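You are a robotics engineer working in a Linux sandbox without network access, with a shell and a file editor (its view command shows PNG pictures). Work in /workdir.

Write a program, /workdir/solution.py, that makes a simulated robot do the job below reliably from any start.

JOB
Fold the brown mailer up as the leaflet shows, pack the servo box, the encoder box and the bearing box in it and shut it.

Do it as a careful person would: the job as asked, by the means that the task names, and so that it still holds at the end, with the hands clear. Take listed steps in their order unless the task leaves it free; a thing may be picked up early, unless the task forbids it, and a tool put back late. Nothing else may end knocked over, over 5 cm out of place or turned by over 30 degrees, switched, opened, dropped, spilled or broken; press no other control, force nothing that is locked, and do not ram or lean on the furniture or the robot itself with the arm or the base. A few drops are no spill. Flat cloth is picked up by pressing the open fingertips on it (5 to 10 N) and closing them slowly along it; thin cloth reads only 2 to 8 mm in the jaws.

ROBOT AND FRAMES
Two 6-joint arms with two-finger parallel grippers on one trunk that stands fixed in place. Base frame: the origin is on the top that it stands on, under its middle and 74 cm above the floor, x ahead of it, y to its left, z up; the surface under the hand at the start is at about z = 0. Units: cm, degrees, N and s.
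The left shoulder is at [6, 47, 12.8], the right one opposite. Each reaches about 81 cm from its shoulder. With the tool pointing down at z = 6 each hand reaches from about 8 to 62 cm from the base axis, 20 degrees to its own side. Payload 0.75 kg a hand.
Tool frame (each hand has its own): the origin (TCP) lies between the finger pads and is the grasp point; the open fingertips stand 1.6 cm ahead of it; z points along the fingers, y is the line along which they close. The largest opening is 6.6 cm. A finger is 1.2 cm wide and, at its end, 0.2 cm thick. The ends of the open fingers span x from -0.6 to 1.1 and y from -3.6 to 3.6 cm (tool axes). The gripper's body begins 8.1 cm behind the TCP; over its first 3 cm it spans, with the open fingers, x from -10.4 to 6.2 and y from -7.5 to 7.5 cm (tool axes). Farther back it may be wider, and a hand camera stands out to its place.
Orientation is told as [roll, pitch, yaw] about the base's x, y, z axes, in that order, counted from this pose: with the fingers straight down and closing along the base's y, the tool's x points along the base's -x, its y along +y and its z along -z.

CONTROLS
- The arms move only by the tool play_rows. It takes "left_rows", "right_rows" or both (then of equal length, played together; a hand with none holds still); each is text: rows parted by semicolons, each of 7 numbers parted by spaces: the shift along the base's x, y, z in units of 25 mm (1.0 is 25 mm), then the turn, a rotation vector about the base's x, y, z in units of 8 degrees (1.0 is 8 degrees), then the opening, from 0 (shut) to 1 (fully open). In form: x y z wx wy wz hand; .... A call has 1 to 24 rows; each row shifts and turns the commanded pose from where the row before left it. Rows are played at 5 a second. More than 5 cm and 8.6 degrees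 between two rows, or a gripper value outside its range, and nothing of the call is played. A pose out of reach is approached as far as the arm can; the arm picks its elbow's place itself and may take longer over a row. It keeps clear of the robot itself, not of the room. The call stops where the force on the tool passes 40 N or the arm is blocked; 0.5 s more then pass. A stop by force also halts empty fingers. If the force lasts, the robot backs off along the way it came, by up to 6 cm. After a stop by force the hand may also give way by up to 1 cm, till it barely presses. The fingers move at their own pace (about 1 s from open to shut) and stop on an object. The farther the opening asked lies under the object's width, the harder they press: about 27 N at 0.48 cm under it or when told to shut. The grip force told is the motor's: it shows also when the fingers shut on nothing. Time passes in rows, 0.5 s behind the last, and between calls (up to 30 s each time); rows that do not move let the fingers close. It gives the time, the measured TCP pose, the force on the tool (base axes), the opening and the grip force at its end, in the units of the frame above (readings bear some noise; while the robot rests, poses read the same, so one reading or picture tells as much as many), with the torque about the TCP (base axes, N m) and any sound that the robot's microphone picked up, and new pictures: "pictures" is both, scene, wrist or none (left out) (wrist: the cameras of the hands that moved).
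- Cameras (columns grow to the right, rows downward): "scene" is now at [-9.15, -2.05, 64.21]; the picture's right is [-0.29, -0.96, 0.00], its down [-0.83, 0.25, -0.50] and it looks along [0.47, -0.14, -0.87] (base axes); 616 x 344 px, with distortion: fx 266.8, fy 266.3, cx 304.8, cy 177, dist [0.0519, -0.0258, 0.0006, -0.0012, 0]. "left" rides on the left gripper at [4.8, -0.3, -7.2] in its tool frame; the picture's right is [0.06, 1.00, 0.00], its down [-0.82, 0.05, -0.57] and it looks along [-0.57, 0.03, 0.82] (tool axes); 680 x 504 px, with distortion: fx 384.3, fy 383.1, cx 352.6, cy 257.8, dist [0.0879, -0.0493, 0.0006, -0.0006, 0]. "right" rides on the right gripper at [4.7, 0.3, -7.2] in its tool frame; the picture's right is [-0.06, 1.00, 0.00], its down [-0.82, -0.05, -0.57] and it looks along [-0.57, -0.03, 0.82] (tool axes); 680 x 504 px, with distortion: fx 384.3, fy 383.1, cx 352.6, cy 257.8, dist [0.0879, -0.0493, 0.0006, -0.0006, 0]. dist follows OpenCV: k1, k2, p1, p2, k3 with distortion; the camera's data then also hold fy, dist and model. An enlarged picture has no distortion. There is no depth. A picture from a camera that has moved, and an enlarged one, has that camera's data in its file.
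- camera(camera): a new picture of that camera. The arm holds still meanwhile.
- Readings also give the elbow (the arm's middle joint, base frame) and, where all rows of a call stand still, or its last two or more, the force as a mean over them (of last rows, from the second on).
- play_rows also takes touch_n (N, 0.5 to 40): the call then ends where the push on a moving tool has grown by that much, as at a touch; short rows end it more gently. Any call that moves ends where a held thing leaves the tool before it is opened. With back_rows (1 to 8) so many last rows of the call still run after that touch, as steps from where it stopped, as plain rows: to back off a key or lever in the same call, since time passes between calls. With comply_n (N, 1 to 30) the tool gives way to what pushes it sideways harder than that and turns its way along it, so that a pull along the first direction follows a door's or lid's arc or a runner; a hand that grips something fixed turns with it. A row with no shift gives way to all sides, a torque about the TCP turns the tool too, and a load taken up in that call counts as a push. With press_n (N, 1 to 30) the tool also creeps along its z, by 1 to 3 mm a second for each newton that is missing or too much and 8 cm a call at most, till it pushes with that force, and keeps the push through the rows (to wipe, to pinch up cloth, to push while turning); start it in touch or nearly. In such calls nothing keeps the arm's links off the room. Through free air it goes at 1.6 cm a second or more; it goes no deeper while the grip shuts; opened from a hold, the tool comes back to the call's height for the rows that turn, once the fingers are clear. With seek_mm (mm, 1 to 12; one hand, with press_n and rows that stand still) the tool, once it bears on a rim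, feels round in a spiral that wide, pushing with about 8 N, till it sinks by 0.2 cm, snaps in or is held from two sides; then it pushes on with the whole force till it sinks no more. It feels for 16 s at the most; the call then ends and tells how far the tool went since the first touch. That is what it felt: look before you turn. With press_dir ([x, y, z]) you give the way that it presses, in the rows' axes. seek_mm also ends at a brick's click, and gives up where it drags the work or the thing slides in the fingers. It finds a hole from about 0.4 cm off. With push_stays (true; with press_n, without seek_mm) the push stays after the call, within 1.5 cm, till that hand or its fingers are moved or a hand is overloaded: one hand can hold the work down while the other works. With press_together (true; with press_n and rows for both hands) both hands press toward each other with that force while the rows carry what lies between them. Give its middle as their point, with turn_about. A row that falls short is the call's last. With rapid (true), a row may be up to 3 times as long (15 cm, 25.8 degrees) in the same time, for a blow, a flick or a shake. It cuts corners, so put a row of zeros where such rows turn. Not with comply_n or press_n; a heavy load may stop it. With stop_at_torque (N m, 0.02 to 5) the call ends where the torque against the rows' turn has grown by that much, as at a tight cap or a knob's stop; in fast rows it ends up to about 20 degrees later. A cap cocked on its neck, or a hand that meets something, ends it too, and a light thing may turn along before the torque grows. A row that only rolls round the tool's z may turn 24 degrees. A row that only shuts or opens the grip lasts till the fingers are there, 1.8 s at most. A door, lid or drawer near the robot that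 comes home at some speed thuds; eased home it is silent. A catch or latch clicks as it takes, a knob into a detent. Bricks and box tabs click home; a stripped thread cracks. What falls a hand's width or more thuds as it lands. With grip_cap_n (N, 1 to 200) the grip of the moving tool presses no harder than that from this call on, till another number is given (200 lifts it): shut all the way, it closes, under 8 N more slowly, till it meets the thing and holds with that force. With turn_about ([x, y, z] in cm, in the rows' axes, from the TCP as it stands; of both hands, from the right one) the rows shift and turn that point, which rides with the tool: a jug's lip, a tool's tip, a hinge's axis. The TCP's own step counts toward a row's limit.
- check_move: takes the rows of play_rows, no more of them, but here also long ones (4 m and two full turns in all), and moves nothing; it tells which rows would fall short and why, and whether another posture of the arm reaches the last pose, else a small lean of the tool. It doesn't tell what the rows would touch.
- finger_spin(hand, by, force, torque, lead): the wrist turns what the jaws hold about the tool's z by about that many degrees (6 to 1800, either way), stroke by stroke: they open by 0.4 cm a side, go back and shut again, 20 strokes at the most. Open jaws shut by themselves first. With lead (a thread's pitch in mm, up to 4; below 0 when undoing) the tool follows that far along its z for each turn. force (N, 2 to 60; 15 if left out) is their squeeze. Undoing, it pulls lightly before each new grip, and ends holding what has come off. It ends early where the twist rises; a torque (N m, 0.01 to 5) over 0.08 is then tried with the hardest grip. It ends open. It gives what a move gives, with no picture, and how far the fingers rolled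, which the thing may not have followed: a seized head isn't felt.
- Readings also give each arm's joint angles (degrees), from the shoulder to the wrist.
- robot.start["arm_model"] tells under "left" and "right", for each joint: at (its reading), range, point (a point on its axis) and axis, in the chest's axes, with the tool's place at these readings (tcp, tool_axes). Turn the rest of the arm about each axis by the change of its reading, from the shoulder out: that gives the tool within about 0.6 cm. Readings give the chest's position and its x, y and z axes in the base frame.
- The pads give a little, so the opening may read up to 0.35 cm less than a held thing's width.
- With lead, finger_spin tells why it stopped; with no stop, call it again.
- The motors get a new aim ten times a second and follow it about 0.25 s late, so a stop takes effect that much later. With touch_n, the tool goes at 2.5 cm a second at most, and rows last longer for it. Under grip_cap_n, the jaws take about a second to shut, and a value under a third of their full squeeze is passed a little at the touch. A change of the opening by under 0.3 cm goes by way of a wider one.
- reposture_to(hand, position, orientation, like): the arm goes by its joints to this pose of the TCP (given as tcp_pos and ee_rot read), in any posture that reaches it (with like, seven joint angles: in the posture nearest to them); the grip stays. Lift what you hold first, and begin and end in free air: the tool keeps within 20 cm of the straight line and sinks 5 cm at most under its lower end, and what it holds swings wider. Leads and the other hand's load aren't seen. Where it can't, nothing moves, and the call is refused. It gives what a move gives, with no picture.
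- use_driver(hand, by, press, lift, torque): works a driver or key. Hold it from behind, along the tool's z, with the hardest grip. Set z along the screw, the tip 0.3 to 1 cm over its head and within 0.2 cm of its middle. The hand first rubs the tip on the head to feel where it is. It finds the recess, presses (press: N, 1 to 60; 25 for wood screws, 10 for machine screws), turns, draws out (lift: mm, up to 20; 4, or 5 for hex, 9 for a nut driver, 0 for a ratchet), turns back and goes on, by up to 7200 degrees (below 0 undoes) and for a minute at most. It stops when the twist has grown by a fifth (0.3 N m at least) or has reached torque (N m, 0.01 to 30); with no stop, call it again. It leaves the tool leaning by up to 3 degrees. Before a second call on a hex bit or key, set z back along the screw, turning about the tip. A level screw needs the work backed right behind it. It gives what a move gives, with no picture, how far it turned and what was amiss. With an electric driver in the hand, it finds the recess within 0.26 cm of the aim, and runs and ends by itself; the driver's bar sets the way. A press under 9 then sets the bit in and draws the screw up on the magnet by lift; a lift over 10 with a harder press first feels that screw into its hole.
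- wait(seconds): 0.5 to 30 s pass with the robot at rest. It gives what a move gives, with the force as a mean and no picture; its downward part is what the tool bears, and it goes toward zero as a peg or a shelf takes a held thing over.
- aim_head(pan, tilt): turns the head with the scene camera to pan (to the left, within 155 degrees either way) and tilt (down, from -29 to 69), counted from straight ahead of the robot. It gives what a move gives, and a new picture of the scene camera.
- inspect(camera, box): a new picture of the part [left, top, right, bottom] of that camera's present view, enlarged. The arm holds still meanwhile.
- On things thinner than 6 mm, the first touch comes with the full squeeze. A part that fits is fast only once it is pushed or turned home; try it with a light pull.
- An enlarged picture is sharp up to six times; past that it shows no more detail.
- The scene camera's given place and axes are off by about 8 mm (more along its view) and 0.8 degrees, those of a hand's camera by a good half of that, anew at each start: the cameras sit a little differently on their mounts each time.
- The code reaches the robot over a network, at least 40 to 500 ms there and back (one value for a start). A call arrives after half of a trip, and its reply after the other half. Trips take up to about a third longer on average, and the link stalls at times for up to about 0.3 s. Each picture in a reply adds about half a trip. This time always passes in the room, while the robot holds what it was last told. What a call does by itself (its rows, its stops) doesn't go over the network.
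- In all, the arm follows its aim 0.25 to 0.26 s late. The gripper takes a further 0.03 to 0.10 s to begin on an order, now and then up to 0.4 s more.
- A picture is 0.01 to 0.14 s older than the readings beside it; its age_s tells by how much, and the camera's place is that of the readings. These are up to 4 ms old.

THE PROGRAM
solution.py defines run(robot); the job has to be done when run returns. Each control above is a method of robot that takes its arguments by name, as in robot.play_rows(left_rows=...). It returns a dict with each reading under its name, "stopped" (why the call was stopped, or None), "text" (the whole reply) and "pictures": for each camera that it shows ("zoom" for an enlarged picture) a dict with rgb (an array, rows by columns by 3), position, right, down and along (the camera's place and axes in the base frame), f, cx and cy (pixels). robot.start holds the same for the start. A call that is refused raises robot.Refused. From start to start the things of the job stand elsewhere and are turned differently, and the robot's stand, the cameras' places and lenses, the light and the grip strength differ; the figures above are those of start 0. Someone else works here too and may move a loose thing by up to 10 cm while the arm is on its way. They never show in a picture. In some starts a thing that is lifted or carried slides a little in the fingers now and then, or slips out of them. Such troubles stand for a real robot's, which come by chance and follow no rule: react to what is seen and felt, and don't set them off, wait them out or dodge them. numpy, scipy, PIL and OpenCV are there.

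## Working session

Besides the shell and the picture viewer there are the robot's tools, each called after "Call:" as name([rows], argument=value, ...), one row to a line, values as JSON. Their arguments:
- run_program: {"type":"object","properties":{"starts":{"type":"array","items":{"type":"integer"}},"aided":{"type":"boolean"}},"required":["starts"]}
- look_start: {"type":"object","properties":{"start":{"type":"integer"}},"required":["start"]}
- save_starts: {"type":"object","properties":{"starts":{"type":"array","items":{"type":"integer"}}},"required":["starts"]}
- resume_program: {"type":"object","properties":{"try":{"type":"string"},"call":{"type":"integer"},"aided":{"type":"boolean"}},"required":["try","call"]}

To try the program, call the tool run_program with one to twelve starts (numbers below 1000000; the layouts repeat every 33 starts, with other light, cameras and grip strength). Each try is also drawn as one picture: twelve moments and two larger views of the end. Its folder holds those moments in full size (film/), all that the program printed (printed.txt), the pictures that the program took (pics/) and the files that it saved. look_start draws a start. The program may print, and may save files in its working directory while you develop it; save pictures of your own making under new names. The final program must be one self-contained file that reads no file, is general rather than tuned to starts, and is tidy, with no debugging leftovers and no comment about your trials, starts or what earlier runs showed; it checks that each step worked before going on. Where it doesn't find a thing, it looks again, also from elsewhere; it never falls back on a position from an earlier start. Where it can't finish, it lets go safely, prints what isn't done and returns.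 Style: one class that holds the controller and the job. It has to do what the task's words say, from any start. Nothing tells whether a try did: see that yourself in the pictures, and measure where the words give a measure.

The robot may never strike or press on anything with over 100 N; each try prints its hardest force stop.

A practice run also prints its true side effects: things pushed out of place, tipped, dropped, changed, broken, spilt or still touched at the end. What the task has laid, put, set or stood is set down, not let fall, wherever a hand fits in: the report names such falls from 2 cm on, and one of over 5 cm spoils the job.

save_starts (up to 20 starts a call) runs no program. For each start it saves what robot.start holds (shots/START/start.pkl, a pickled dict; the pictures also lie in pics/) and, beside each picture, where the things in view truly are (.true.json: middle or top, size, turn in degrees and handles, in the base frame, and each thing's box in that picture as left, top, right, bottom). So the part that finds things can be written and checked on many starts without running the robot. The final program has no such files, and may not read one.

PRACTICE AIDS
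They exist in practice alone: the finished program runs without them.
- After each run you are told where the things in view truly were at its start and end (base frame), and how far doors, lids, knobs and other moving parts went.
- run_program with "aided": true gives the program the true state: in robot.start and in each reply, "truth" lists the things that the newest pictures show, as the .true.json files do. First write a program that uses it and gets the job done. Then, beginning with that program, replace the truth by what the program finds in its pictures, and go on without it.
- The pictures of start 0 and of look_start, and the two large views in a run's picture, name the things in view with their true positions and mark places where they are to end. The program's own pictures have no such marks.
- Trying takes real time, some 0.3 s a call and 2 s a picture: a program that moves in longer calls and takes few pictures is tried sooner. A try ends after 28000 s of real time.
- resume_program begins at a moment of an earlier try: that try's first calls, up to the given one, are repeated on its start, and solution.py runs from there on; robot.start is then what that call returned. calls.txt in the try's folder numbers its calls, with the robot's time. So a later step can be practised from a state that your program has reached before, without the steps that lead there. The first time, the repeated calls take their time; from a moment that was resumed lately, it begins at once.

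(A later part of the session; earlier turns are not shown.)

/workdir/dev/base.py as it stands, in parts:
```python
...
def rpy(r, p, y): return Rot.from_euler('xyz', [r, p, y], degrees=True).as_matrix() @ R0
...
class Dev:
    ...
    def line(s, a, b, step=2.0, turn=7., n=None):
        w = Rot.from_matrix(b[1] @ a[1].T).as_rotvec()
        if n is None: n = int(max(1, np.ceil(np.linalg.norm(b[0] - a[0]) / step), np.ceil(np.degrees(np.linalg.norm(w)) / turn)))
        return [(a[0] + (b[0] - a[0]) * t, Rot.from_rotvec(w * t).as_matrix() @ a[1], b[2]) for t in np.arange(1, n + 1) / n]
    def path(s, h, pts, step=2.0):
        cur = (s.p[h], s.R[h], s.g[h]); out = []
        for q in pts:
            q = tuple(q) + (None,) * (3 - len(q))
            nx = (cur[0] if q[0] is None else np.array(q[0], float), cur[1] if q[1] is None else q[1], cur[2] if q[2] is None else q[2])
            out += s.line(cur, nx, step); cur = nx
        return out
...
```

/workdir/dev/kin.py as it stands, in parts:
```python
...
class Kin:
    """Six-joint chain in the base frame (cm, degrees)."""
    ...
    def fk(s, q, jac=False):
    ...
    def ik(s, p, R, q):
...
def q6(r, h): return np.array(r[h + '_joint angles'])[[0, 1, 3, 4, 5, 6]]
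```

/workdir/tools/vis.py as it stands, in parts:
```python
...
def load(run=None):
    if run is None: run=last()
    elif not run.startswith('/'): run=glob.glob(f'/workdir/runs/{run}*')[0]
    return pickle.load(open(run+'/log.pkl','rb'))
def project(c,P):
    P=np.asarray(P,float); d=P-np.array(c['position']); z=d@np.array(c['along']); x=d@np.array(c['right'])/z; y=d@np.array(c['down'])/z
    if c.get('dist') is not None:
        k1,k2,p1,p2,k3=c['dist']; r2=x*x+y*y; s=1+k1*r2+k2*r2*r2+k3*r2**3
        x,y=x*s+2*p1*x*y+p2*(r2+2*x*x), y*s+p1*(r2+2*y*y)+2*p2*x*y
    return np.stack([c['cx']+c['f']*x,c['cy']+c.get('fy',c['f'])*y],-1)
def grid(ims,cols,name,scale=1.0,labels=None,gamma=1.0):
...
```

View /workdir/view/a.png

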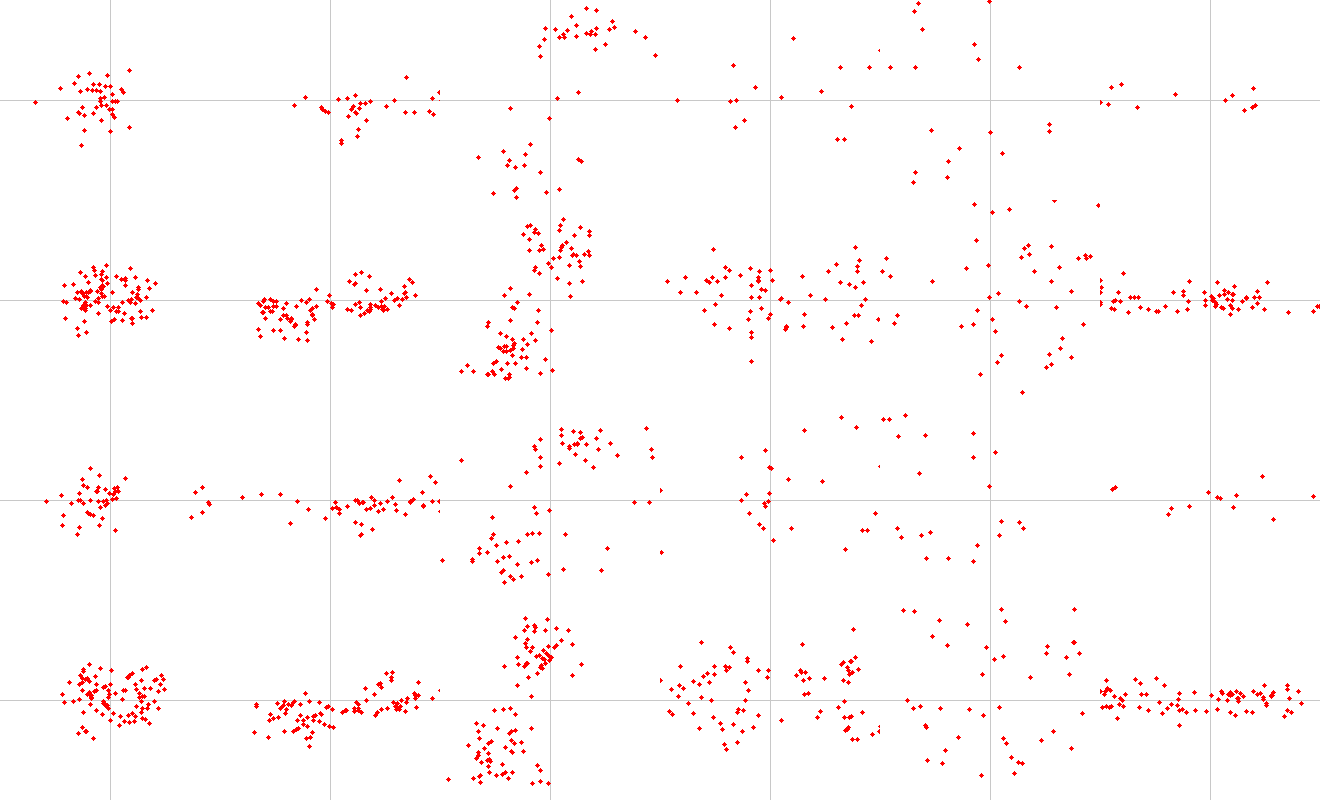

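```bash
cd /workdir; cat > /tmp/a.py <<'EOF'
import sys; sys.path.insert(0,'/workdir/tools')
from vis import *
from kin import *
L=load('010_start1/'[:-1]+'/'[:0]) if 0 else pickle.load(open(f'/workdir/runs/010_start1/log.pkl','rb'))
keys=set()
for l in L: keys|=set(l.keys())
print(keys)
h='left';K=Kin(L[0]['arm_model'][h],np.array([0,0,12.8]))
for i,l in enumerate(L[:48]):
    if l['tag'] not in('big','small'): continue
    q=q6(l,h); pm=np.array(l[h+'_tcp_pos']);Rm=rpy(*l[h+'_ee_rot'])
    p,R,J,P=K.fk(q,True);qm,_=K.ik(pm,Rm,q)
    qc,e=K.ik(l['cmd'][h][0],l['cmd'][h][1],q);J[:3]/=100
    print(i,l['tag'][0],q.round(0),(qc-qm).round(1),(-J.T@np.r_[l[h+'_force'],l[h+'_torque']]).round(1),[x for x in l['text'].split('\n') if not x.startswith(('left','right','chest','time','head'))])
EOF
python3 /tmp/a.py
```

```text
{'head pan, tilt', 'right_tcp_pos', 'right_ee_rot', 'left_torque', 'right_opening', 'right_joint angles', 'tag', 'right_elbow', 'cmd', 'left_joint angles', 'time_s', 'chest position', "left joints allow a turn about the tool's z of", 'left hand out of reach, approached as far as the arm can', 'left_elbow', 'right_force', 'left_grip_force', 'pictures', 'left_ee_rot', 'taken', 'left_opening', 'right_torque', 'chest axes', 'truth', 'text', 'arm_model', 'right_grip_force', 'stopped', 'left_tcp_pos', 'left_force', "right joints allow a turn about the tool's z of"}
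4 b [ 52. -11. 150. 113.  24. -75.] [ 0.1  2.3 -0.2  2.6  0.3 -2.6] [-0.6  2.1  2.6 -0.3 -0.8  0. ] []
6 s [ 51. -10. 150. 111.  26. -73.] [ 0.1  2.2 -0.8  1.   0.  -1.5] [-1.1  0.7 -0.5  0.1 -0.5 -0. ] []
7 s [ 51. -11. 152. 114.  26. -77.] [ 0.4  0.5 -0.2  1.5 -0.3 -1.8] [ 1.8 -1.2  3.2 -0.6  0.8  0.1] []
8 s [ 51. -11. 153. 119.  27. -83.] [-0.2  0.6 -0.1  1.4  0.6 -2. ] [ 1.  -0.8  3.6 -0.6  0.5  0.1] []
9 s [ 49. -17. 152. 103.  26. -67.] [ 0.1  0.6 -0.9  1.4 -0.2 -2. ] [-0.1 -2.9 -3.1  0.5  0.6 -0. ] []
10 s [ 44. -10. 150. 102.  34. -74.] [ 0.4  2.  -1.4  0.5 -0.6 -0.7] [-1.7  0.2 -3.5  0.9 -0.7  0. ] []
11 b [ 63.   6. 106.  17.  44. 105.] [-0.6  1.5 -1.1  2.3 -0.  -2.2] [-0.5 -1.3 -5.6  0.3 -2.9 -0. ] []
13 s [ 63.   6. 105.  16.  45. 105.] [-0.9  1.1 -0.7  2.6 -0.3 -2.7] [-1.1 -0.7 -4.   0.1 -2.1 -0. ] []
14 s [ 64.   6. 106.  16.  45. 105.] [-0.6 -0.5  0.4  2.5 -0.8 -2.6] [ 1.4  0.3  5.  -0.1  2.9  0. ] []
15 s [ 67.   6. 106.  16.  42. 113.] [-0.4 -0.1 -0.   2.4 -1.2 -2.5] [ 0.6 -1.1 -1.1  0.2 -0.5  0. ] []
16 s [ 63.   3. 113.  26.  38. 103.] [-1.  -0.7  0.5  3.8 -0.6 -4. ] [ 0.7 -0.5  4.5 -0.3  2.5  0.1] []
17 s [ 63.   3. 114.  29.  37. 102.] [-0.6  0.7 -0.9  3.3 -0.2 -3.5] [-0.8 -2.1 -3.9  0.4 -1.8  0. ] []
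18 b [  81.  -11.  151. -132.   12.  175.] [ 0.1  0.8 -0.1 -2.9  1.2  2.5] [-0.8 -0.2  4.3  0.3 -0.4 -0.1] []
20 s [  77.  -16.  153. -137.    9.  176.] [-0.5  1.3  0.1 -6.6  1.2  6.5] [-1.8 -0.1  4.2  0.2 -0.5 -0. ] []
21 s [  77.  -16.  154. -137.    9.  176.] [ -0.2   3.5   0.8 -13.5   3.8  13.9] [-0.3  0.2  4.1  0.3 -0.8  0.1] []
22 s [  78.  -17.  154. -132.   11.  172.] [ -0.3   3.4   0.9 -14.1   3.7  14.2] [-0.4 -0.2  3.9  0.3 -0.5  0.1] []
23 s [  78.  -17.  154. -129.   11.  170.] [ -0.    3.5   0.7 -13.5   3.5  13.5] [-0.6 -0.2  4.   0.3 -0.4  0.1] []
24 s [  78.  -17.  154. -129.   11.  170.] [ -0.2   3.6   0.1 -13.1   3.1  13.1] [-0.1 -0.8  0.1  0.1  0.2  0.1] []
25 b [ 77.   9. 108. -15.  49.  47.] [-0.2  2.5 -0.7 -0.7 -1.2  0.7] [ 0.5 -1.1 -5.5 -0.4 -2.9 -0.1] []
27 s [ 78.   7. 110. -15.  51.  47.] [-0.1  0.2  0.7 -0.7 -1.6  0.9] [ 0.2  0.1  5.5  0.5  3.6 -0. ] []
28 s [ 78.   6. 112. -12.  48.  46.] [-0.3  0.4  0.9 -0.3 -2.7  0.3] [-0.8  0.2  5.4  0.2  3.1 -0. ] []
29 s [ 74.   9. 108.  -7.  49.  34.] [-0.1  2.4 -0.7 -0.5 -1.5  0.4] [-0.4 -1.7 -5.8 -0.3 -2.9  0. ] []
30 s [ 74.   9. 106.  -7.  50.  34.] [ 0.3  2.4 -0.7 -0.7 -1.6  0.9] [ 0.4 -1.2 -5.3 -0.  -2.7  0.1] []
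31 s [ 76.   9. 106.  -7.  51.  35.] [ 0.2  1.7 -0.4 -0.8 -1.5  0.8] [ 0.6 -1.3 -2.7 -0.  -1.1 -0. ] []
32 b [ 55.   9. 106.  32.  31.  57.] [-0.6  0.5  0.5  4.2 -1.5 -4.1] [ 0.5 -0.7  3.8 -0.2  2.   0.1] []
34 s [ 54.   9. 105.  31.  32.  58.] [-0.6  0.6 -0.5  3.4 -0.9 -4. ] [-0.8 -3.7 -3.9  0.3 -1.2 -0. ] []
35 s [ 55.   7. 106.  23.  29.  69.] [-0.  -0.2  0.9  2.6 -2.  -3.2] [ 1.5 -1.   4.3 -0.1  2.5 -0. ] []
36 s [ 55.   7. 106.  23.  28.  69.] [-0.3 -0.2  1.3  5.2 -2.2 -5.5] [ 0.6 -0.8  4.7 -0.1  2.5  0.2] []
37 s [ 55.   7. 106.  23.  28.  69.] [-0.3  0.4  0.6  4.9 -2.  -5.1] [ 0.9 -1.6  0.5  0.1  0.5 -0. ] []
38 s [ 52.   3. 110.  40.  29.  52.] [-0.7 -0.   1.2  5.5 -0.9 -6.2] [ 1.  -1.3  4.2 -0.3  2.7  0.1] []
39 b [ 67.   8. 101.  34.  53.  62.] [ 0.   2.   0.2  2.  -1.2 -2.8] [-1.9 -1.2 -5.3  0.5 -2.9 -0. ] []
41 s [ 70.   9. 102.  38.  45.  57.] [-0.2  2.3  0.9  2.9 -1.5 -4.2] [ 0.1  3.2  3.  -0.5  0.5  0. ] []
42 s [70.  9. 98. 35. 48. 60.] [-0.2  2.1 -0.1  2.2 -1.  -2.8] [-1.3 -1.4 -5.6  0.7 -2.8 -0. ] []
43 s [71.  9. 99. 35. 47. 60.] [-0.4  1.5  1.1  2.8 -1.4 -3.4] [ 0.6  2.3  3.3 -0.4  1.1  0.1] []
44 s [ 71.   9. 101.  40.  46.  56.] [-0.4  0.5  1.3  3.4 -1.3 -4.4] [ 1.6  0.5  4.3 -0.5  2.3  0.1] []
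45 s [ 66.  11. 101.  59.  50.  40.] [-0.6  2.2 -0.2  3.   0.2 -4.3] [-2.7 -0.  -4.3  1.1 -2.6  0.1] []
46 b [ 72.  10. 114. -26.  16.  64.] [ 0.1  0.6  0.4 -3.7 -1.9  3.4] [-0.1 -0.4  4.2  0.1  1.7 -0. ] []
```

```bash
cd /workdir; cat > /tmp/a.py <<'EOF'
import sys; sys.path.insert(0,'/workdir/tools')
from vis import *
from kin import *
L=pickle.load(open(f'/workdir/runs/010_start17/log.pkl','rb'))
print([(i,l['taken']) for i,l in enumerate(L) if 'taken' in l][:2])
print([(i,l[k]) for i,l in enumerate(L) for k in l if 'reach' in k])
h='right';K=Kin(L[0]['arm_model'][h],np.array([0,0,12.8]))
for i,l in list(enumerate(L))[116:160]:
    if l['tag'] not in('big','small'): continue
    q=q6(l,h); pm=np.array(l[h+'_tcp_pos']);Rm=rpy(*l[h+'_ee_rot'])
    p,R,J,P=K.fk(q,True);qm,_=K.ik(pm,Rm,q)
    qc,e=K.ik(l['cmd'][h][0],l['cmd'][h][1],q);J[:3]/=100
    print(i,l['tag'][0],q.round(0),(qc-qm).round(1),(pm-l['cmd'][h][0]).round(1),Rot.from_matrix(Rm@l['cmd'][h][1].T).as_rotvec(degrees=True).round(1),np.array(l[h+'_force']).round(0))
EOF
python3 /tmp/a.py
```

```text
[(2, ''), (5, '')]
[(21, 'row 1 (row 1: joint 6 at its end (1 is at the shoulder); short by 0.6 cm and 0.0 degrees)'), (56, "row 1 (row 1: the arm can't take that pose from this posture; short by 0.7 cm and 2.0 degrees)"), (58, "row 2 (row 2: the arm can't take that pose from this posture; short by 0.5 cm and 0.0 degrees)")]
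117 b [ 55.   8. 124.  96.  21.   7.] [-0.3  1.8 -1.4 -0.   1.3 -0.3] [-0.2 -0.6  0.4] [-0.3 -0.5 -0.9] [-6. -9.  5.]
119 s [ 52.  12. 124.  95.  29.  10.] [-0.6  1.7 -1.4 -0.5  1.6 -0.1] [-0.3 -0.4  0.4] [-0.4 -0.7 -0.9] [-9. -8.  2.]
120 s [ 49.  11. 127.  94.  30.  10.] [-0.8 -0.4 -0.6 -0.6  1.7 -0.6] [-0.3 -0.2 -0.9] [-1.4  0.6 -1.2] [ 8. 12. -8.]
121 s [ 50.  10. 127.  92.  30.  13.] [-0.3 -0.4 -1.4 -0.4  1.1 -0.3] [-0.4 -0.6 -1.2] [-1.8  1.1 -1. ] [  2.  -1. -11.]
122 s [ 50.  10. 124.  83.  30.  20.] [-0.7 -0.4 -1.4 -0.2  1.7 -0.8] [-0.5 -0.5 -1.3] [-1.9  1.  -1.2] [ 0.  2. -9.]
123 s [ 50.  10. 124.  84.  31.  19.] [-0.4 -0.4 -1.1  0.6  1.2 -1.3] [-0.4 -0.5 -1.1] [-1.8  0.9 -0.8] [ 0.  3. -8.]
124 b [ 67.  -4. 126.  31.  53.  90.] [-0.4  0.3 -0.5  1.5  0.3 -1.9] [ 0.  -0.4 -0.2] [-1.  -0.7 -0.7] [ 4.  9. -6.]
126 s [ 68.  -4. 126.  30.  53.  92.] [-0.4 -0.1  0.1  1.6 -0.7 -2. ] [-0.1 -0.4 -0.2] [-1.6 -0.3 -0.2] [ 6. 11. -3.]
127 s [ 70.  -5. 126.  28.  52.  95.] [-0.4  0.1 -0.8  1.6 -0.4 -2. ] [-0.2 -0.8 -0.6] [-2.1 -0.2 -0.4] [ 2.  1. -8.]
128 s [ 68.  -6. 122.  27.  57.  96.] [-0.9 -0.  -0.7  1.6  0.1 -2.1] [-0.3 -0.5 -0.6] [-1.7 -0.5 -0.3] [-1.  2. -9.]
129 s [ 68.  -7. 124.  27.  56.  96.] [-0.6 -0.   0.2  1.8 -0.6 -2.1] [-0.  -0.3 -0.1] [-1.5 -0.6 -0.2] [ 6. 13. -1.]
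130 s [ 69.  -2. 121.  26.  58.  96.] [-0.5  1.7 -0.8  1.5  0.1 -1.7] [-0.1 -0.5  0.5] [-0.  -1.2 -0.4] [ -4. -12.  -2.]
131 b [ 46.  14.  91.  20.  73. -43.] [ 0.5  0.5 -0.2 -0.8 -1.4  0. ] [-0.3 -0.4  0.4] [-0.1  1.4 -0.2] [-10. -10.  -3.]
133 s [ 46.  14.  91.  20.  74. -44.] [ 0.5  0.5 -0.2 -0.9 -1.3  0.4] [-0.3 -0.4  0.4] [0.1 1.3 0.1] [-12. -10.  -4.]
134 s [ 46.  15.  90.  20.  74. -44.] [ 0.7  0.6 -0.3 -0.9 -1.2  0.7] [-0.2 -0.5  0.3] [0.2 1.1 0.1] [-12. -11.  -4.]
135 s [ 46.  15.  90.  20.  74. -44.] [ 0.7  0.6 -0.2 -1.1 -1.5  1.1] [-0.3 -0.5  0.4] [0.3 1.4 0.5] [-10.  -9.  -1.]
136 s [ 49.  15.  84.  10.  77. -41.] [ 1.   0.3 -0.  -1.7 -1.2  1.1] [-0.1 -0.4  0.3] [ 0.5  1.8 -0. ] [-11. -12.  -5.]
137 s [ 50.  15.  84.   7.  78. -35.] [ 1.  -0.5  0.6 -1.4 -1.   1.2] [ 0.2 -0.2 -0. ] [0.2 1.5 0.1] [4. 4. 1.]
138 b [54. 15. 98. 29. 84. 14.] [ 0.7 -0.9 -0.3 -0.2 -0.5  0.5] [ 0.2 -0.4 -0.6] [-0.9  1.1 -0.2] [12. 14. -1.]
140 s [54. 14. 99. 29. 84. 14.] [ 0.7 -0.7 -0.5 -0.3 -0.3  0.2] [ 0.1 -0.4 -0.6] [-0.9  1.1 -0.5] [11. 14. -0.]
141 s [55. 13. 99. 28. 83. 19.] [ 0.7 -0.6 -1.5 -0.7 -0.2  0.5] [-0.2 -0.6 -0.9] [-1.2  1.8 -0.4] [ 3.  1. -7.]
142 s [57. 13. 98. 22. 84. 23.] [ 0.8 -0.7 -1.3 -0.8  0.3  0.6] [ 0.  -0.5 -0.9] [-0.8  1.5 -0.6] [  2.   0. -10.]
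143 s [57. 12. 98. 22. 84. 23.] [ 0.5 -0.6 -0.9 -0.6  0.3  0.2] [-0.  -0.3 -0.7] [-0.7  1.1 -0.7] [ 5.  9. -6.]
144 s [57. 12. 97. 21. 85. 24.] [ 0.2  1.  -1.6 -0.5  0.4  0.4] [-0.3 -0.5 -0.1] [ 0.2  0.5 -0.2] [-5. -5. -4.]
145 b [ 64.  -5. 122. -34.  31. 146.] [-0.4  0.7 -0.   1.1 -1.2 -1.2] [-0.1 -0.2  0.4] [-0.2 -0.5 -0.6] [4. 3. 2.]
147 s [ 67.  -3. 119. -36.  34. 149.] [-0.5  1.3 -1.   1.6 -1.  -1.7] [-0.2 -0.6  0.3] [-0.2 -0.7 -0.6] [ -2. -12.  -2.]
148 s [ 68.   1. 120. -51.  30. 164.] [-0.6  1.3 -0.2  0.6 -1.6 -0.8] [-0.1 -0.3  0.8] [ 0.  -0.8 -0.7] [-0.  1.  7.]
149 s [ 68.   1. 120. -52.  30. 165.] [-0.3  1.2 -0.4  0.7 -1.3 -0.5] [-0.  -0.5  0.7] [-0.1 -0.8 -0.6] [ 1. -2.  6.]
150 s [ 68.   2. 120. -52.  30. 166.] [-0.3  1.1 -0.1  0.5 -1.4 -0.5] [ 0.  -0.4  0.8] [ 0.  -0.8 -0.7] [ 1. -0.  6.]
151 s [ 68.   2. 120. -52.  30. 167.] [-0.4  1.  -0.2  1.8 -1.5 -1.5] [ 0.1 -0.4  0.7] [-0.2 -1.3 -0.8] [0. 1. 4.]
152 b [47. 18. 97. 39. 53. 88.] [-0.5  1.4 -1.2  1.7  0.7 -1.8] [-0.3 -0.4  0.2] [-1.  -0.8 -0.6] [-11. -10.  -1.]
154 s [46. 18. 96. 40. 54. 87.] [-0.6  1.3 -1.2  1.6  0.9 -1.8] [-0.4 -0.3  0.2] [-0.9 -0.8 -0.7] [-11.  -9.  -1.]
155 s [ 46.  16. 103.  41.  52.  88.] [-0.3 -1.  -0.3  1.5  0.1 -1.1] [-0.2 -0.3 -1.2] [-2.   0.4  0.1] [12. 12. -2.]
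156 s [ 43.  15. 104.  43.  52.  85.] [-0.5 -0.9 -0.1  1.8  0.1 -2. ] [-0.2 -0.2 -1. ] [-2.1  0.8 -0.3] [12. 12. -3.]
157 s [ 42.  17. 100.  43.  52.  84.] [-0.5  1.4 -1.2  1.6  0.4 -1.7] [-0.5 -0.4  0.2] [-1.1 -0.5 -0.4] [-10.  -8.   0.]
158 s [ 47.  17. 100.  39.  43.  83.] [-0.1  0.5 -0.9  1.4  0.3 -1.9] [-0.2 -0.5 -0.3] [-1.1  0.3 -0.9] [-1. -1.  0.]
159 b [ 78.  15.  94. -18.  67.  20.] [ 0.6 -1.  -0.  -1.5 -0.1  0.7] [-0.  -0.2 -1. ] [-1.1  1.6 -0.5] [ 4. 18. -1.]
```

```bash
cd /workdir; cat > tools/fitarm.py <<'EOF'
import sys; sys.path.insert(0,'/workdir/tools')
from vis import *
from kin import *
from scipy.optimize import least_squares
def grav(K,q):
    p,R,J,P=K.fk(q,True); A=J[3:].T; g=np.array([0,0,-1.]); T=np.zeros(6)
    for c,m,n in ((P[2],0.8,2),(P[4],0.6,3),(p-12*R[:,2],0.7,6)):
        T[:n]+=m*np.einsum('ij,ij->i',np.cross(c-P[:n],g),A[:n])*0.0981
    return T
def prep(run,h,a,b):
    L=pickle.load(open(f'/workdir/runs/{run}/log.pkl','rb'))
    K=Kin(L[0]['arm_model'][h],np.array([0,0,12.8])); d=Dev.__new__(Dev)
    prev=L[a-1]['cmd'][h]; q=q6(L[a-1],h); out=[]
    for l in L[a:b]:
        if l['tag'] not in('big','small'): continue
        seg=[]
        for p,R,g in d.line(prev,l['cmd'][h],3 if l['tag']=='big' else 1):
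            q,e=K.ik(p,R,q); J=K.fk(q,True)[2]; seg.append((q.copy(),np.linalg.inv(J),grav(K,q),R@L[0]['cmd'][h][1].T))
        prev=l['cmd'][h]
        qm,_=K.ik(np.array(l[h+'_tcp_pos']),rpy(*l[h+'_ee_rot']),q6(l,h))
        out.append((seg,qm,K.fk(qm,True)[2]))
    return out
def sim(x,data):
    w,c,mu,off=x[:6],x[6:12],x[12:18],x[18:24]; res=[];cart=[];q=None
    for seg,qm,J in data:
        for qc,Ji,T,dR in seg:
            aim=qc+np.degrees(Ji@np.r_[off[:3],dR@np.radians(off[3:])])+c*T; ww=w+mu*np.abs(T)
            q=aim.copy() if q is None else np.clip(q,aim-ww,aim+ww)
        res.append(q-qm); cart.append(J@np.radians(q-qm)); q=qm.copy()
    return np.array(res),np.array(cart)
if __name__=='__main__':
  for run,h,a,b in (('010_start1','right',117,None),('010_start17','right',117,None),('010_start1','left',4,19),('010_start17','left',4,19)):
    data=prep(run,h,a,b)
    x0=np.r_[[.6,1,.6,1.5,1.5,1.5],np.zeros(18)]
    f=least_squares(lambda x:np.r_[sim(x,data)[0].ravel(),0.05*(x-x0)],x0,loss='soft_l1',f_scale=0.2)
    r,c=sim(f.x,data);x=f.x
    print(run,h,'\n w',x[:6],'\n c',x[6:12].round(3),'\n mu',x[12:18].round(3),'\n off',x[18:],'\n res',r.std(0),'cart',c[:,:3].std(0))
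  print(np.mean([s[0][-1][2] for s in data],0))
EOF
python3 tools/fitarm.py
```

```text
010_start1 right 
 w [0.2  0.24 0.24 0.39 0.31 0.33] 
 c [-0.    0.21  0.1   0.41  0.32 -0.01] 
 mu [ 0.    0.15  0.06 -0.23 -0.17  0.06] 
 off [ 0.   -0.1   0.72  0.4  -1.11  0.04] 
 res [0.14 0.16 0.16 0.45 0.21 0.35] cart [0.07 0.07 0.1 ]
010_start17 right 
 w [ 0.23  0.53 -1.47  0.22  0.36  0.36] 
 c [0.   0.24 0.24 0.82 0.27 0.06] 
 mu [-0.    0.11  0.24  0.39 -0.15  0.03] 
 off [-0.13 -0.27  0.86  1.01 -0.61 -0.01] 
 res [0.12 0.13 0.42 0.41 0.19 0.38] cart [0.12 0.2  0.25]
010_start1 left 
 w [0.14 0.82 0.23 0.53 0.16 0.12] 
 c [-0.    0.21  0.14 -0.09  0.01  0.  ] 
 mu [ 0.    0.08  0.13 -1.96  0.24 -0.  ] 
 off [-0.15  0.12  0.99 -0.95 -0.8  -0.17] 
 res [0.12 0.15 0.14 0.39 0.27 0.37] cart [0.07 0.07 0.1 ]
010_start17 left 
 w [ 0.16  0.45 -1.62  0.81  0.78  0.4 ] 
 c [-0.    0.19  0.25  1.5   1.05 -0.  ] 
 mu [ 0.    0.1   0.25 -0.24 -2.17 -0.02] 
 off [-0.2   0.19  0.84 -0.94 -0.78  0.23] 
 res [0.11 0.09 0.49 0.44 0.18 0.36] cart [0.2  0.21 0.29]
[ 0.    4.15  3.25 -0.12 -0.07 -0.  ]
```

```bash
cd /workdir
cat > dev/model.py <<'EOF'
import numpy as np, cv2
from scipy.spatial.transform import Rotation as Rot
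HALF = [(13.9,0.0),(13.9,1.05),(13.9,10.5),(13.72,10.5),(13.55,14.25),(12.15,16.75),(7.35,16.75),(6.95,16.35),(6.8,16.35),(6.8,18.15),(6.35,18.15),(6.35,18.81),(6.1,25.9),
        (4.75,25.9),(4.6,26.15),(2.4,26.15),(2.25,25.9),(-2.25,25.9),(-2.4,26.15),(-4.6,26.15),(-4.75,25.9),(-6.1,25.9),(-6.35,18.81),(-6.35,18.15),(-6.8,18.15),(-6.8,16.35),
        (-6.95,16.35),(-7.35,16.75),(-12.15,16.75),(-13.55,14.25),(-13.72,10.5),(-14.0,10.5),(-14.0,9.7),(-14.2,9.7),(-14.4,11.2),(-15.3,12.6),(-17.0,14.2),(-19.9,16.1),(-24.2,16.1),(-26.3,9.7),(-26.9,9.7),(-26.9,9.25),
        (-31.6,9.25),(-32.6,8.98),(-33.33,8.25),(-33.6,7.25),(-33.6,0)]
OUT = np.array(HALF[1:-1] + [(x,-y) for x,y in HALF[-2:0:-1]] + [(13.9-1.05*np.sin(a), -1.05*np.cos(a)) for a in np.linspace(0,np.pi,7)[1:-1]])
def outline_pts(step=0.7):
    P=[];N=[]
    for a,b in zip(OUT,np.roll(OUT,-1,0)):
        L=np.linalg.norm(b-a)
        if L<1.2: continue
        n=int(max(1,(L-0.6)/step)); t=(b-a)/L
        for s in np.linspace(0.3,L-0.3,n+2)[1:-1]: P.append(a+t*s); N.append([t[1],-t[0]])
    return np.array(P),np.array(N)
def brown(rgb):
    f=cv2.GaussianBlur(rgb.astype(np.float32),(0,0),0.8)
    return f[...,0]-f[...,2]
EOF
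cat > tools/camfit.py <<'EOF'
import sys; sys.path.insert(0,'/workdir/tools')
from vis import *
from kin import *
from model import *
from scipy.optimize import least_squares
def pose_truth(L):
    T={t['name'][13:]:t for l in L for t in l.get('truth',[]) if t['name'].startswith('brown')}
    M={'':(0,0),'back wall':(-10.32,0),'front wall':(10.27,0)}
    for s,g in(('right',1),('left',-1)): M.update({s+' back ear':(-10.17,13.5*g),s+' front ear':(10.17,13.5*g),s+' inner wall':(0,22.43*g),s+' outer wall':(0,14.5*g),s+' wall top':(0,18.48*g)})
    A=np.array([M[k] for k in M if k in T]);B=np.array([T[k]['centre'][:2] for k in M if k in T])
    a,b=A-A.mean(0),B-B.mean(0); th=np.arctan2((a[:,0]*b[:,1]-a[:,1]*b[:,0]).sum(),(a*b).sum())
    R=np.array([[np.cos(th),-np.sin(th)],[np.sin(th),np.cos(th)]]); return R,B.mean(0)-R@A.mean(0)
def moved(c,x):
    R=Rot.from_rotvec(x[3:],degrees=True).as_matrix()
    return dict(c,position=np.array(c['position'])+x[:3],**{k:R@np.array(c[k]) for k in('right','down','along')})
def fitcam(c,P,N):
    B=brown(c['rgb']); H,W=B.shape; x=np.zeros(6); G=cv2.GaussianBlur(c['rgb'].astype(np.float32).mean(2),(0,0),0.8)
    hi=np.percentile(B,97)
    for rng in (45,30,15,8,4,4):
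        cc=moved(c,x); z=(P-cc['position'])@cc['along']; uv=project(cc,P)
        ok=(z>3)&(z/np.linalg.norm(P-cc['position'],axis=1)>0.62)&(uv[:,0]>5)&(uv[:,0]<W-5)&(uv[:,1]>5)&(uv[:,1]<H-5)
        if ok.sum()<15: return None
        p=P[ok];uv=uv[ok]; t=project(cc,p+0.01*np.cross([0,0,1],N[ok]))-uv; n=np.c_[t[:,1],-t[:,0]]; n/=np.linalg.norm(n,axis=1)[:,None]
        n*=np.sign(((project(cc,p+0.01*N[ok])-uv)*n).sum(1))[:,None]
        s=np.arange(-rng,rng+.1,0.5); S=(uv[:,None]+s[None,:,None]*n[:,None]).astype(np.float32)
        v=cv2.remap(B,S[...,0],S[...,1],cv2.INTER_LINEAR,borderMode=cv2.BORDER_REPLICATE); g=v[:,:-4]-v[:,4:]
        k=(g*(1-0.3*np.abs(s[2:-2])/rng)).argmax(1); good=g[np.arange(len(k)),k]>0.2*hi
        e=uv+s[k+2][:,None]*n
        o=(e+7*n).astype(np.float32); good&=cv2.remap(G,o[None,:,0],o[None,:,1],cv2.INTER_LINEAR)[0]>0.28*np.percentile(G[B>0.7*hi],50)
        if good.sum()<12: return None
        f=least_squares(lambda x:np.r_[((project(moved(c,x),p[good])-e[good])*n[good]).sum(1),x*np.r_[[1]*3,[.3]*3]*(rng/30)],x,loss='cauchy',f_scale=rng/6);x=f.x
    r=f.fun[:-6]; inl=np.abs(r)<1.2; J=f.jac; sd=np.sqrt(np.diag(np.linalg.inv(J.T@J)))*0.7
    return x,inl.sum(),good.sum(),sd,e[good],inl,(p[good][inl],e[good][inl],n[good][inl])
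if __name__=='__main__':
  for run in ('010_start1','010_start17'):
    L=pickle.load(open(f'/workdir/runs/{run}/log.pkl','rb')); R,t=pose_truth(L)
    P,N=outline_pts(0.4); P=np.c_[P@R.T+t,np.full(len(P),0.3)]; N=np.c_[N@R.T,np.zeros(len(N))]
    ims=[];out=[]
    for l in L:
        if l['tag'] not in('pic','scene'): continue
        h,c=list(l['pictures'].items())[0]; f=fitcam(c,P,N)
        if f is None: continue
        x,ni,ng,sd,e,inl,obs=f
        im=c['rgb'].copy()
        for u,k in zip(e,inl): cv2.circle(im,(int(u[0]),int(u[1])),3,(0,255,0) if k else (255,0,0),-1)
        ims.append(im)
        if h=='scene': print(run,h,x,ni,ng); continue
        if ni<0.6*ng or sd[3:].max()>0.5: continue
        p=np.array(l[h+'_tcp_pos']);Rt=rpy(*l[h+'_ee_rot']); dR=Rot.from_rotvec(x[3:],degrees=True).as_matrix()
        dp=np.array(c['position'])+x[:3]+dR@(p-c['position'])-p
        out.append((h,l,x,obs))
        if run=='010_start1': print(h[0],q6(l,h).round(0),'dp',dp.round(1),'rot',x[3:].round(1),'tool',(Rt.T@x[3:]).round(1),ni)
    pickle.dump(out,open(f'/workdir/view/cam_{run}.pkl','wb'))
  grid(ims[1:13],4,'a',0.45)
EOF
python3 tools/camfit.py
```

```text
010_start1 scene [ 0.49 -0.61 -0.82  0.39 -0.49  1.37] 344 344Traceback (most recent call last):
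  File "/workdir/tools/camfit.py", line 49, in <module>
    p=np.array(l[h+'_tcp_pos']);Rt=rpy(*l[h+'_ee_rot']); dR=Rot.from_rotvec(x[3:],degrees=True).as_matrix()
               ~^^^^^^^^^^^^^^
KeyError: 'left_tcp_pos'
```

View /workdir/view/a.png

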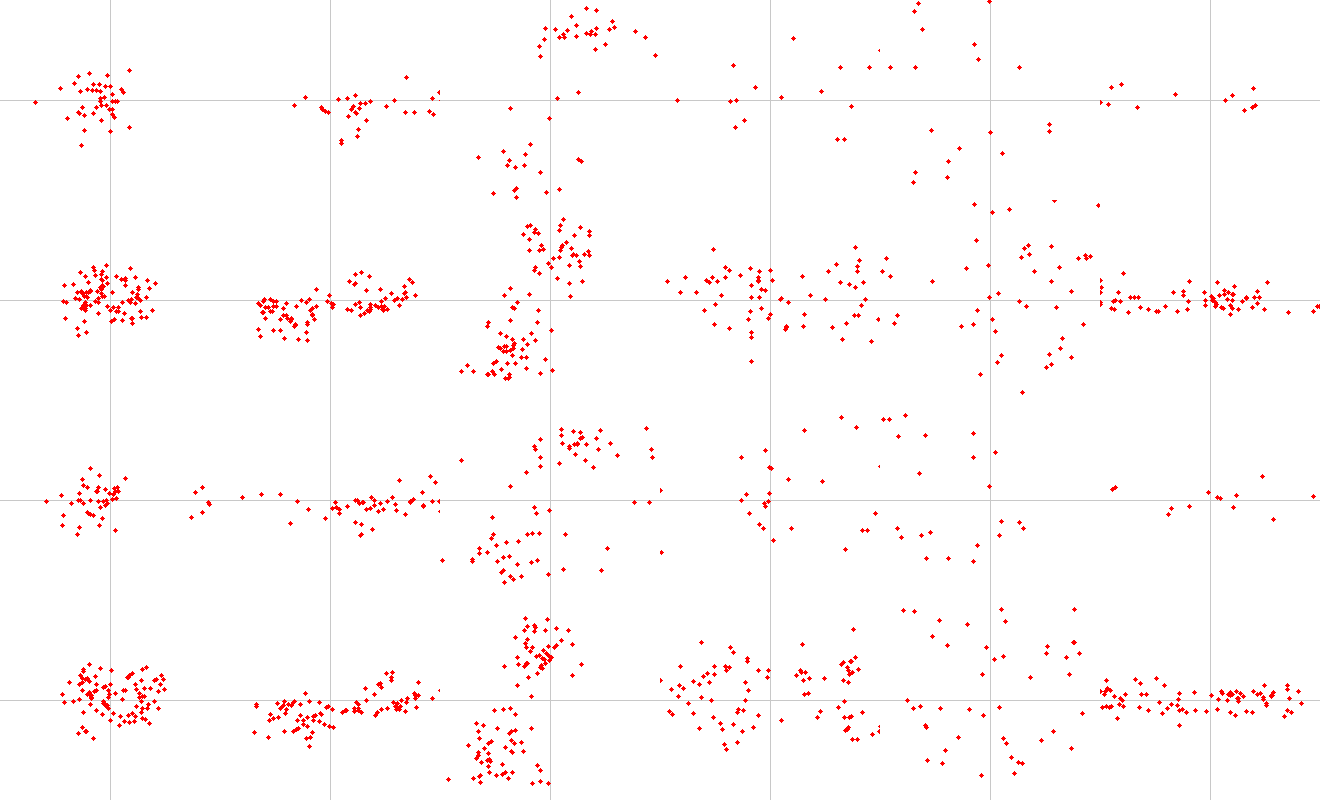

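```bash
cd /workdir; sed -i "s/^    for l in L:$/    for l0,l in zip(L,L[1:]):\n        l=dict(l0,**l)/" tools/camfit.py; python3 tools/camfit.py
```

```text
010_start1 scene [ 0.49 -0.61 -0.82  0.39 -0.49  1.37] 344 344
l [ 52. -11. 150. 113.  24. -75.] dp [-0.1  0.3 -0.5] rot [-0.3  0.6 -0.3] tool [ 0.5  0.4 -0.4] 115
l [  81.  -11.  151. -132.   12.  175.] dp [ 0.3  0.3 -0.3] rot [-0.4 -0.   0.4] tool [ 0.1 -0.5 -0.4] 123
l [ 77.   9. 108. -15.  49.  47.] dp [ 0.4  0.7 -0. ] rot [ 0.3 -0.3  0.5] tool [-0.6 -0.  -0.4] 83
l [ 67.   8. 101.  34.  53.  62.] dp [-0.2  0.7 -0.4] rot [0.8 0.2 0.4] tool [-0.6 -0.2 -0.6] 98
l [ 72.  10. 114. -26.  16.  64.] dp [ 0.3  0.5 -0.6] rot [ 0.2 -0.   0.4] tool [-0.4 -0.1 -0.2] 97
l [ 80. -27. 152.  12.   4. 115.] dp [-0.6  0.3 -0.4] rot [0.6 0.5 0.4] tool [-0.5 -0.4 -0.6] 96
l [ 82. -22. 151.  20.  -1. 108.] dp [-0.7  0.2 -0.5] rot [0.6 0.2 0.3] tool [-0.4 -0.5 -0.3] 109
l [ 81. -21. 149.  23.   1. 105.] dp [-0.7  0.2 -0.5] rot [0.6 0.2 0.3] tool [-0.4 -0.5 -0.2] 126
l [ 78. -20. 148.  36.   2.  90.] dp [-0.6  0.2 -0.5] rot [0.5 0.5 0.2] tool [-0.5 -0.3 -0.4] 90
l [ 82. -29. 150. -47.   8. 174.] dp [-0.5  0.1 -0.6] rot [ 0.5 -0.3  0.6] tool [ 0.1 -0.8 -0.1] 116
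l [ 79. -27. 151. -48.   6. 176.] dp [-0.5  0.1 -0.5] rot [ 0.5 -0.1  0.6] tool [ 0.  -0.8 -0.1] 127
l [ 73. -23. 147.  18.   2. 107.] dp [-0.6  0.1 -0.6] rot [0.4 0.5 0.2] tool [-0.4 -0.3 -0.4] 74
l [ 74.  -8. 126.   1.  25. 161.] dp [-0.8 -0.3 -0.2] rot [ 1.4 -0.5  0.5] tool [ 0.6 -1.5  0.1] 61
l [ 89.  15. 105. -28.  43. 171.] dp [-0.5  0.3 -0.5] rot [ 0.4 -1.2  0.4] tool [ 0.9 -0.9  0.1] 56
r [ 79.  15.  94. -20.  66.  20.] dp [0.6 0.4 0.2] rot [-1.1 -4.   1.2] tool [ 3.9 -1.1 -1.6] 91
r [ 68.  -2. 132.  68.  24.  35.] dp [-1.  -0.4 -1.2] rot [-1.8 -1.8  2.8] tool [ 2.3 -0.4 -3. ] 56
r [58. 21. 96. 27. 43. 23.] dp [-0.2 -0.5 -1. ] rot [-2.3 -3.2  1.6] tool [ 3.  -1.2 -2.8] 55
r [ 46.   7. 106.  34.  61. -38.] dp [ 0.4 -0.2 -1. ] rot [-3.  -2.9  1.3] tool [ 3.2  2.4 -1.8] 99
r [ 75.   3. 115.  12.  21. -12.] dp [ 0.   0.4 -0.3] rot [-1.3 -3.3  1.2] tool [ 1.8  0.7 -3.2] 100
010_start17 scene [-0.31  0.31 -0.93  0.82 -0.46 -0.19] 350 350
```

View /workdir/view/a.png

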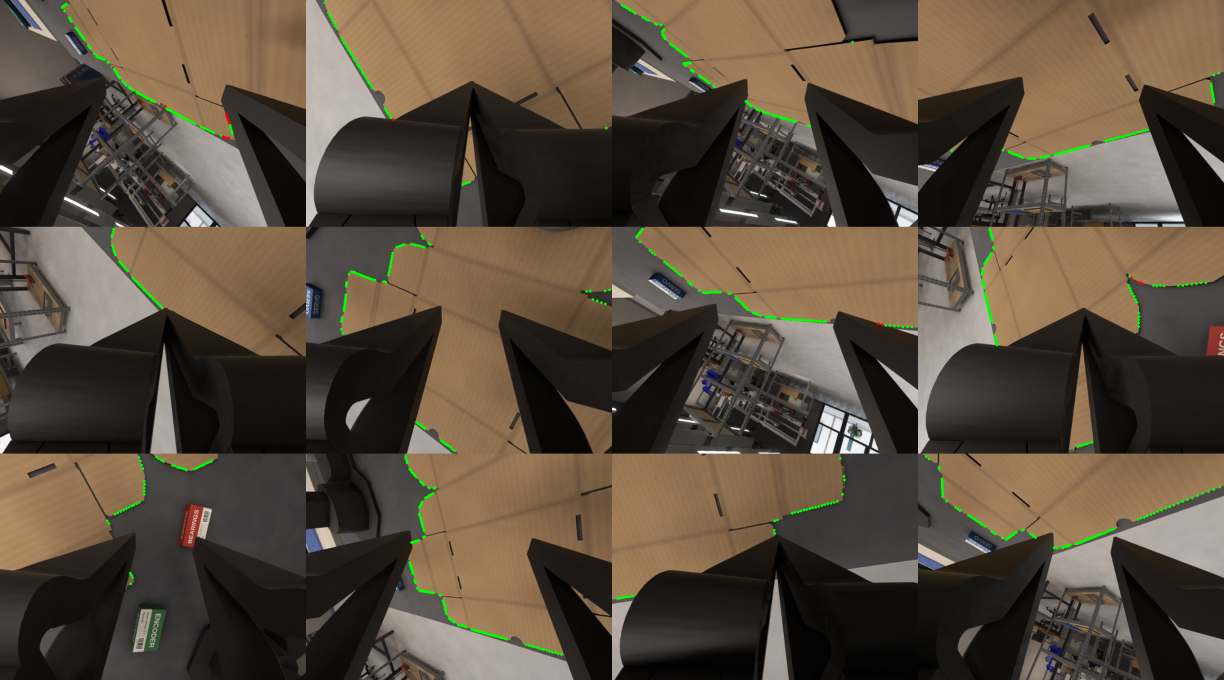

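```bash
cd /workdir; cat > tools/calfit.py <<'EOF'
import sys; sys.path.insert(0,'/workdir/tools')
from camfit import *
from fitarm import grav
def cam_of(K,l,h,x):
    q=l['q']; p0,Ra=l['p0'],l['R0']; c=l['pictures'][h]
    p,R=K.fk(q+x[:6]+x[12:18]*l['T']); dR=Rot.from_rotvec(x[9:12],degrees=True).as_matrix()
    return dict(c,position=p+R@(Ra.T@(np.array(c['position'])-p0)+x[6:9]),**{k:R@dR@Ra.T@np.array(c[k]) for k in('right','down','along')})
for run in sys.argv[1:]:
    L=pickle.load(open(f'/workdir/runs/{run}/log.pkl','rb')); O=pickle.load(open(f'/workdir/view/cam_{run}.pkl','rb'))
    for h in('left','right'):
        K=Kin(L[0]['arm_model'][h],np.array([0,0,12.8])); D=[o for o in O if o[0]==h]
        for _,l,x,obs in D:
            l['p0'],l['R0']=np.array(l[h+'_tcp_pos']),rpy(*l[h+'_ee_rot']); l['q']=K.ik(l['p0'],l['R0'],q6(l,h))[0]; l['T']=grav(K,l['q'])
        for name,sd in(('joints',[2]*6+[.3]*3+[.4]*3+[1e-4]*6),('+flex',[2]*6+[.3]*3+[.4]*3+[1e-4,.2,.2,1,1,1])):
            def res(x): return np.concatenate([((project(cam_of(K,l,h,x),p)-e)*n).sum(1)*0.3 for _,l,_,(p,e,n) in D]+[x/sd])
            f=least_squares(res,np.zeros(18),loss='soft_l1')
            print(run,h,len(D),name,'rms px',(f.fun[:-18].std()/0.3).round(2),'dq',f.x[:6],'mount',f.x[6:12],'flex',f.x[13:])
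EOF
python3 tools/calfit.py 010_start1 010_start17
```

```text
010_start1 left 14 joints rms px 0.61 dq [ 0.06  0.26 -0.1  -0.72  0.45  0.95] mount [ 0.21  0.62 -0.01  0.11 -0.25 -0.08] flex [-0. -0. -0.  0. -0.]
010_start1 left 14 +flex rms px 0.44 dq [ 0.03  0.78 -0.4  -0.69  0.51  0.85] mount [ 0.23  0.69 -0.12  0.27 -0.23 -0.08] flex [-0.04  0.02 -0.33 -0.12  0.  ]
010_start1 right 5 joints rms px 0.4 dq [ 1.18  0.36 -0.07 -3.24 -0.42  0.67] mount [-0.07 -0.54  0.17  0.98  0.29  0.06] flex [-0. -0. -0.  0. -0.]
010_start1 right 5 +flex rms px 0.35 dq [ 1.17  0.49 -0.06 -3.23 -0.47  0.59] mount [-0.05 -0.57  0.22  0.92  0.29  0.06] flex [-0.03 -0.01 -0.08  0.07 -0.  ]
010_start17 left 11 joints rms px 0.96 dq [ 0.1   0.19 -0.13  0.31 -0.64  1.28] mount [ 0.13 -0.03  0.02  0.57 -0.38 -0.09] flex [ 0.  0. -0. -0. -0.]
010_start17 left 11 +flex rms px 0.75 dq [ 0.09 -0.41 -0.64  0.41 -0.86  1.31] mount [ 0.07 -0.19  0.08  0.25 -0.31 -0.04] flex [ 0.05  0.24  0.08  0.21 -0.  ]
010_start17 right 4 joints rms px 0.3 dq [ 1.07 -0.21  0.13 -1.96 -1.66 -0.99] mount [-0.66 -0.14  0.52  0.26 -0.12 -0.02] flex [-0. -0. -0. -0. -0.]
010_start17 right 4 +flex rms px 0.29 dq [ 1.06  0.08  0.13 -1.99 -1.71 -0.99] mount [-0.6  -0.12  0.45  0.23 -0.08 -0.02] flex [-0.03 -0.02 -0.34 -0.29  0.  ]
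```

```bash
cd /workdir; cat > /tmp/a.py <<'EOF'
import sys; sys.path.insert(0,'/workdir/tools')
from fitarm import *
sets=[('010_start1','right',117,None),('010_start17','right',117,None),('010_start1','left',4,19),('010_start17','left',4,19)]
datas=[prep(*s) for s in sets]
def full(x,k): 
    c=np.r_[0,x[6:9],x[9],0]; mu=np.r_[0,x[10:12],0,0,0]
    return np.r_[x[:6],c,mu,x[12+6*k:18+6*k]]
x0=np.r_[[.2,.3,.25,.4,.3,.35],.21,.15,.4,.3,.14,.08,np.tile([0,0,.8,0,0,0],4)]
f=least_squares(lambda x:np.concatenate([sim(full(x,k),d)[0].ravel() for k,d in enumerate(datas)]+[0.05*(x-x0)]),x0,loss='soft_l1',f_scale=0.2)
x=f.x; print(x[:12].round(3)); 
for k,d in enumerate(datas):
    r,c=sim(full(x,k),d); print(x[12+6*k:18+6*k],np.median(np.abs(r),0),c[:,:3].std(0))
# force reading vs lag
for k in (0,1):
    run,h,a,b=sets[k]; L=[l for l in pickle.load(open(f'/workdir/runs/{run}/log.pkl','rb'))[a:b] if l['tag'] in('big','small')]
    xx=full(x,k); A=[];B=[];A2=[];B2=[]
    for l,(seg,qm,J) in zip(L,datas[k]):
        qc,Ji,T,dR=seg[-1]; lag=qc+np.degrees(Ji@np.r_[xx[18:21],dR@np.radians(xx[21:])])+xx[6:12]*T-qm
        J=J.copy();J[:3]/=100
        if abs(qm[4])<20: continue
        A.append(lag);B.append(-J.T@np.r_[l[h+'_force'],l[h+'_torque']])
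    A=np.array(A);B=np.array(B); C=np.linalg.lstsq(A,B,rcond=None)[0].T
    print(C.round(2),(B-A@C.T).std(0),B.std(0))
EOF
python3 /tmp/a.py
```

```text
[ 0.21  0.44  0.6   0.34  0.31  0.34  0.22  0.08  0.66  0.3   0.12 -0.04]
[-0.01 -0.12  0.72  0.4  -1.11  0.02] [0.08 0.1  0.1  0.17 0.14 0.18] [0.07 0.07 0.1 ]
[-0.11 -0.22  0.84  1.01 -0.6  -0.  ] [0.07 0.07 0.11 0.2  0.13 0.2 ] [0.07 0.06 0.1 ]
[-0.18  0.15  0.94 -0.93 -0.74 -0.04] [0.11 0.03 0.08 0.23 0.19 0.25] [0.06 0.08 0.07]
[-0.16  0.19  0.91 -0.96 -0.88  0.1 ] [0.08 0.08 0.1  0.41 0.1  0.29] [0.05 0.06 0.11]
[[ 1.4  -0.34  0.77  0.36  0.35  0.37]
 [-0.15  1.47  2.77  0.36 -0.37  0.88]
 [ 1.32 -0.72  5.72  1.25  0.72  1.72]
 [ 0.11 -0.02 -0.55  0.15  0.05  0.13]
 [ 0.94 -1.12  1.95  0.6   0.82  0.75]
 [-0.03  0.    0.02  0.12  0.    0.1 ]] [0.69 0.75 1.26 0.31 0.73 0.05] [0.95 1.44 3.19 0.39 1.82 0.06]
[[ 1.57 -0.44  0.89  0.21  0.36  0.19]
 [-0.29  1.45  2.67 -0.1  -0.54  0.45]
 [ 1.03 -0.9   6.23 -0.1   0.78  0.56]
 [ 0.4   0.02 -0.57  0.05  0.04  0.09]
 [ 1.2  -1.21  1.96  0.14  0.85  0.2 ]
 [-0.   -0.    0.    0.14  0.    0.08]] [0.71 0.82 1.21 0.31 0.73 0.04] [1.04 1.53 3.28 0.42 1.85 0.06]
```

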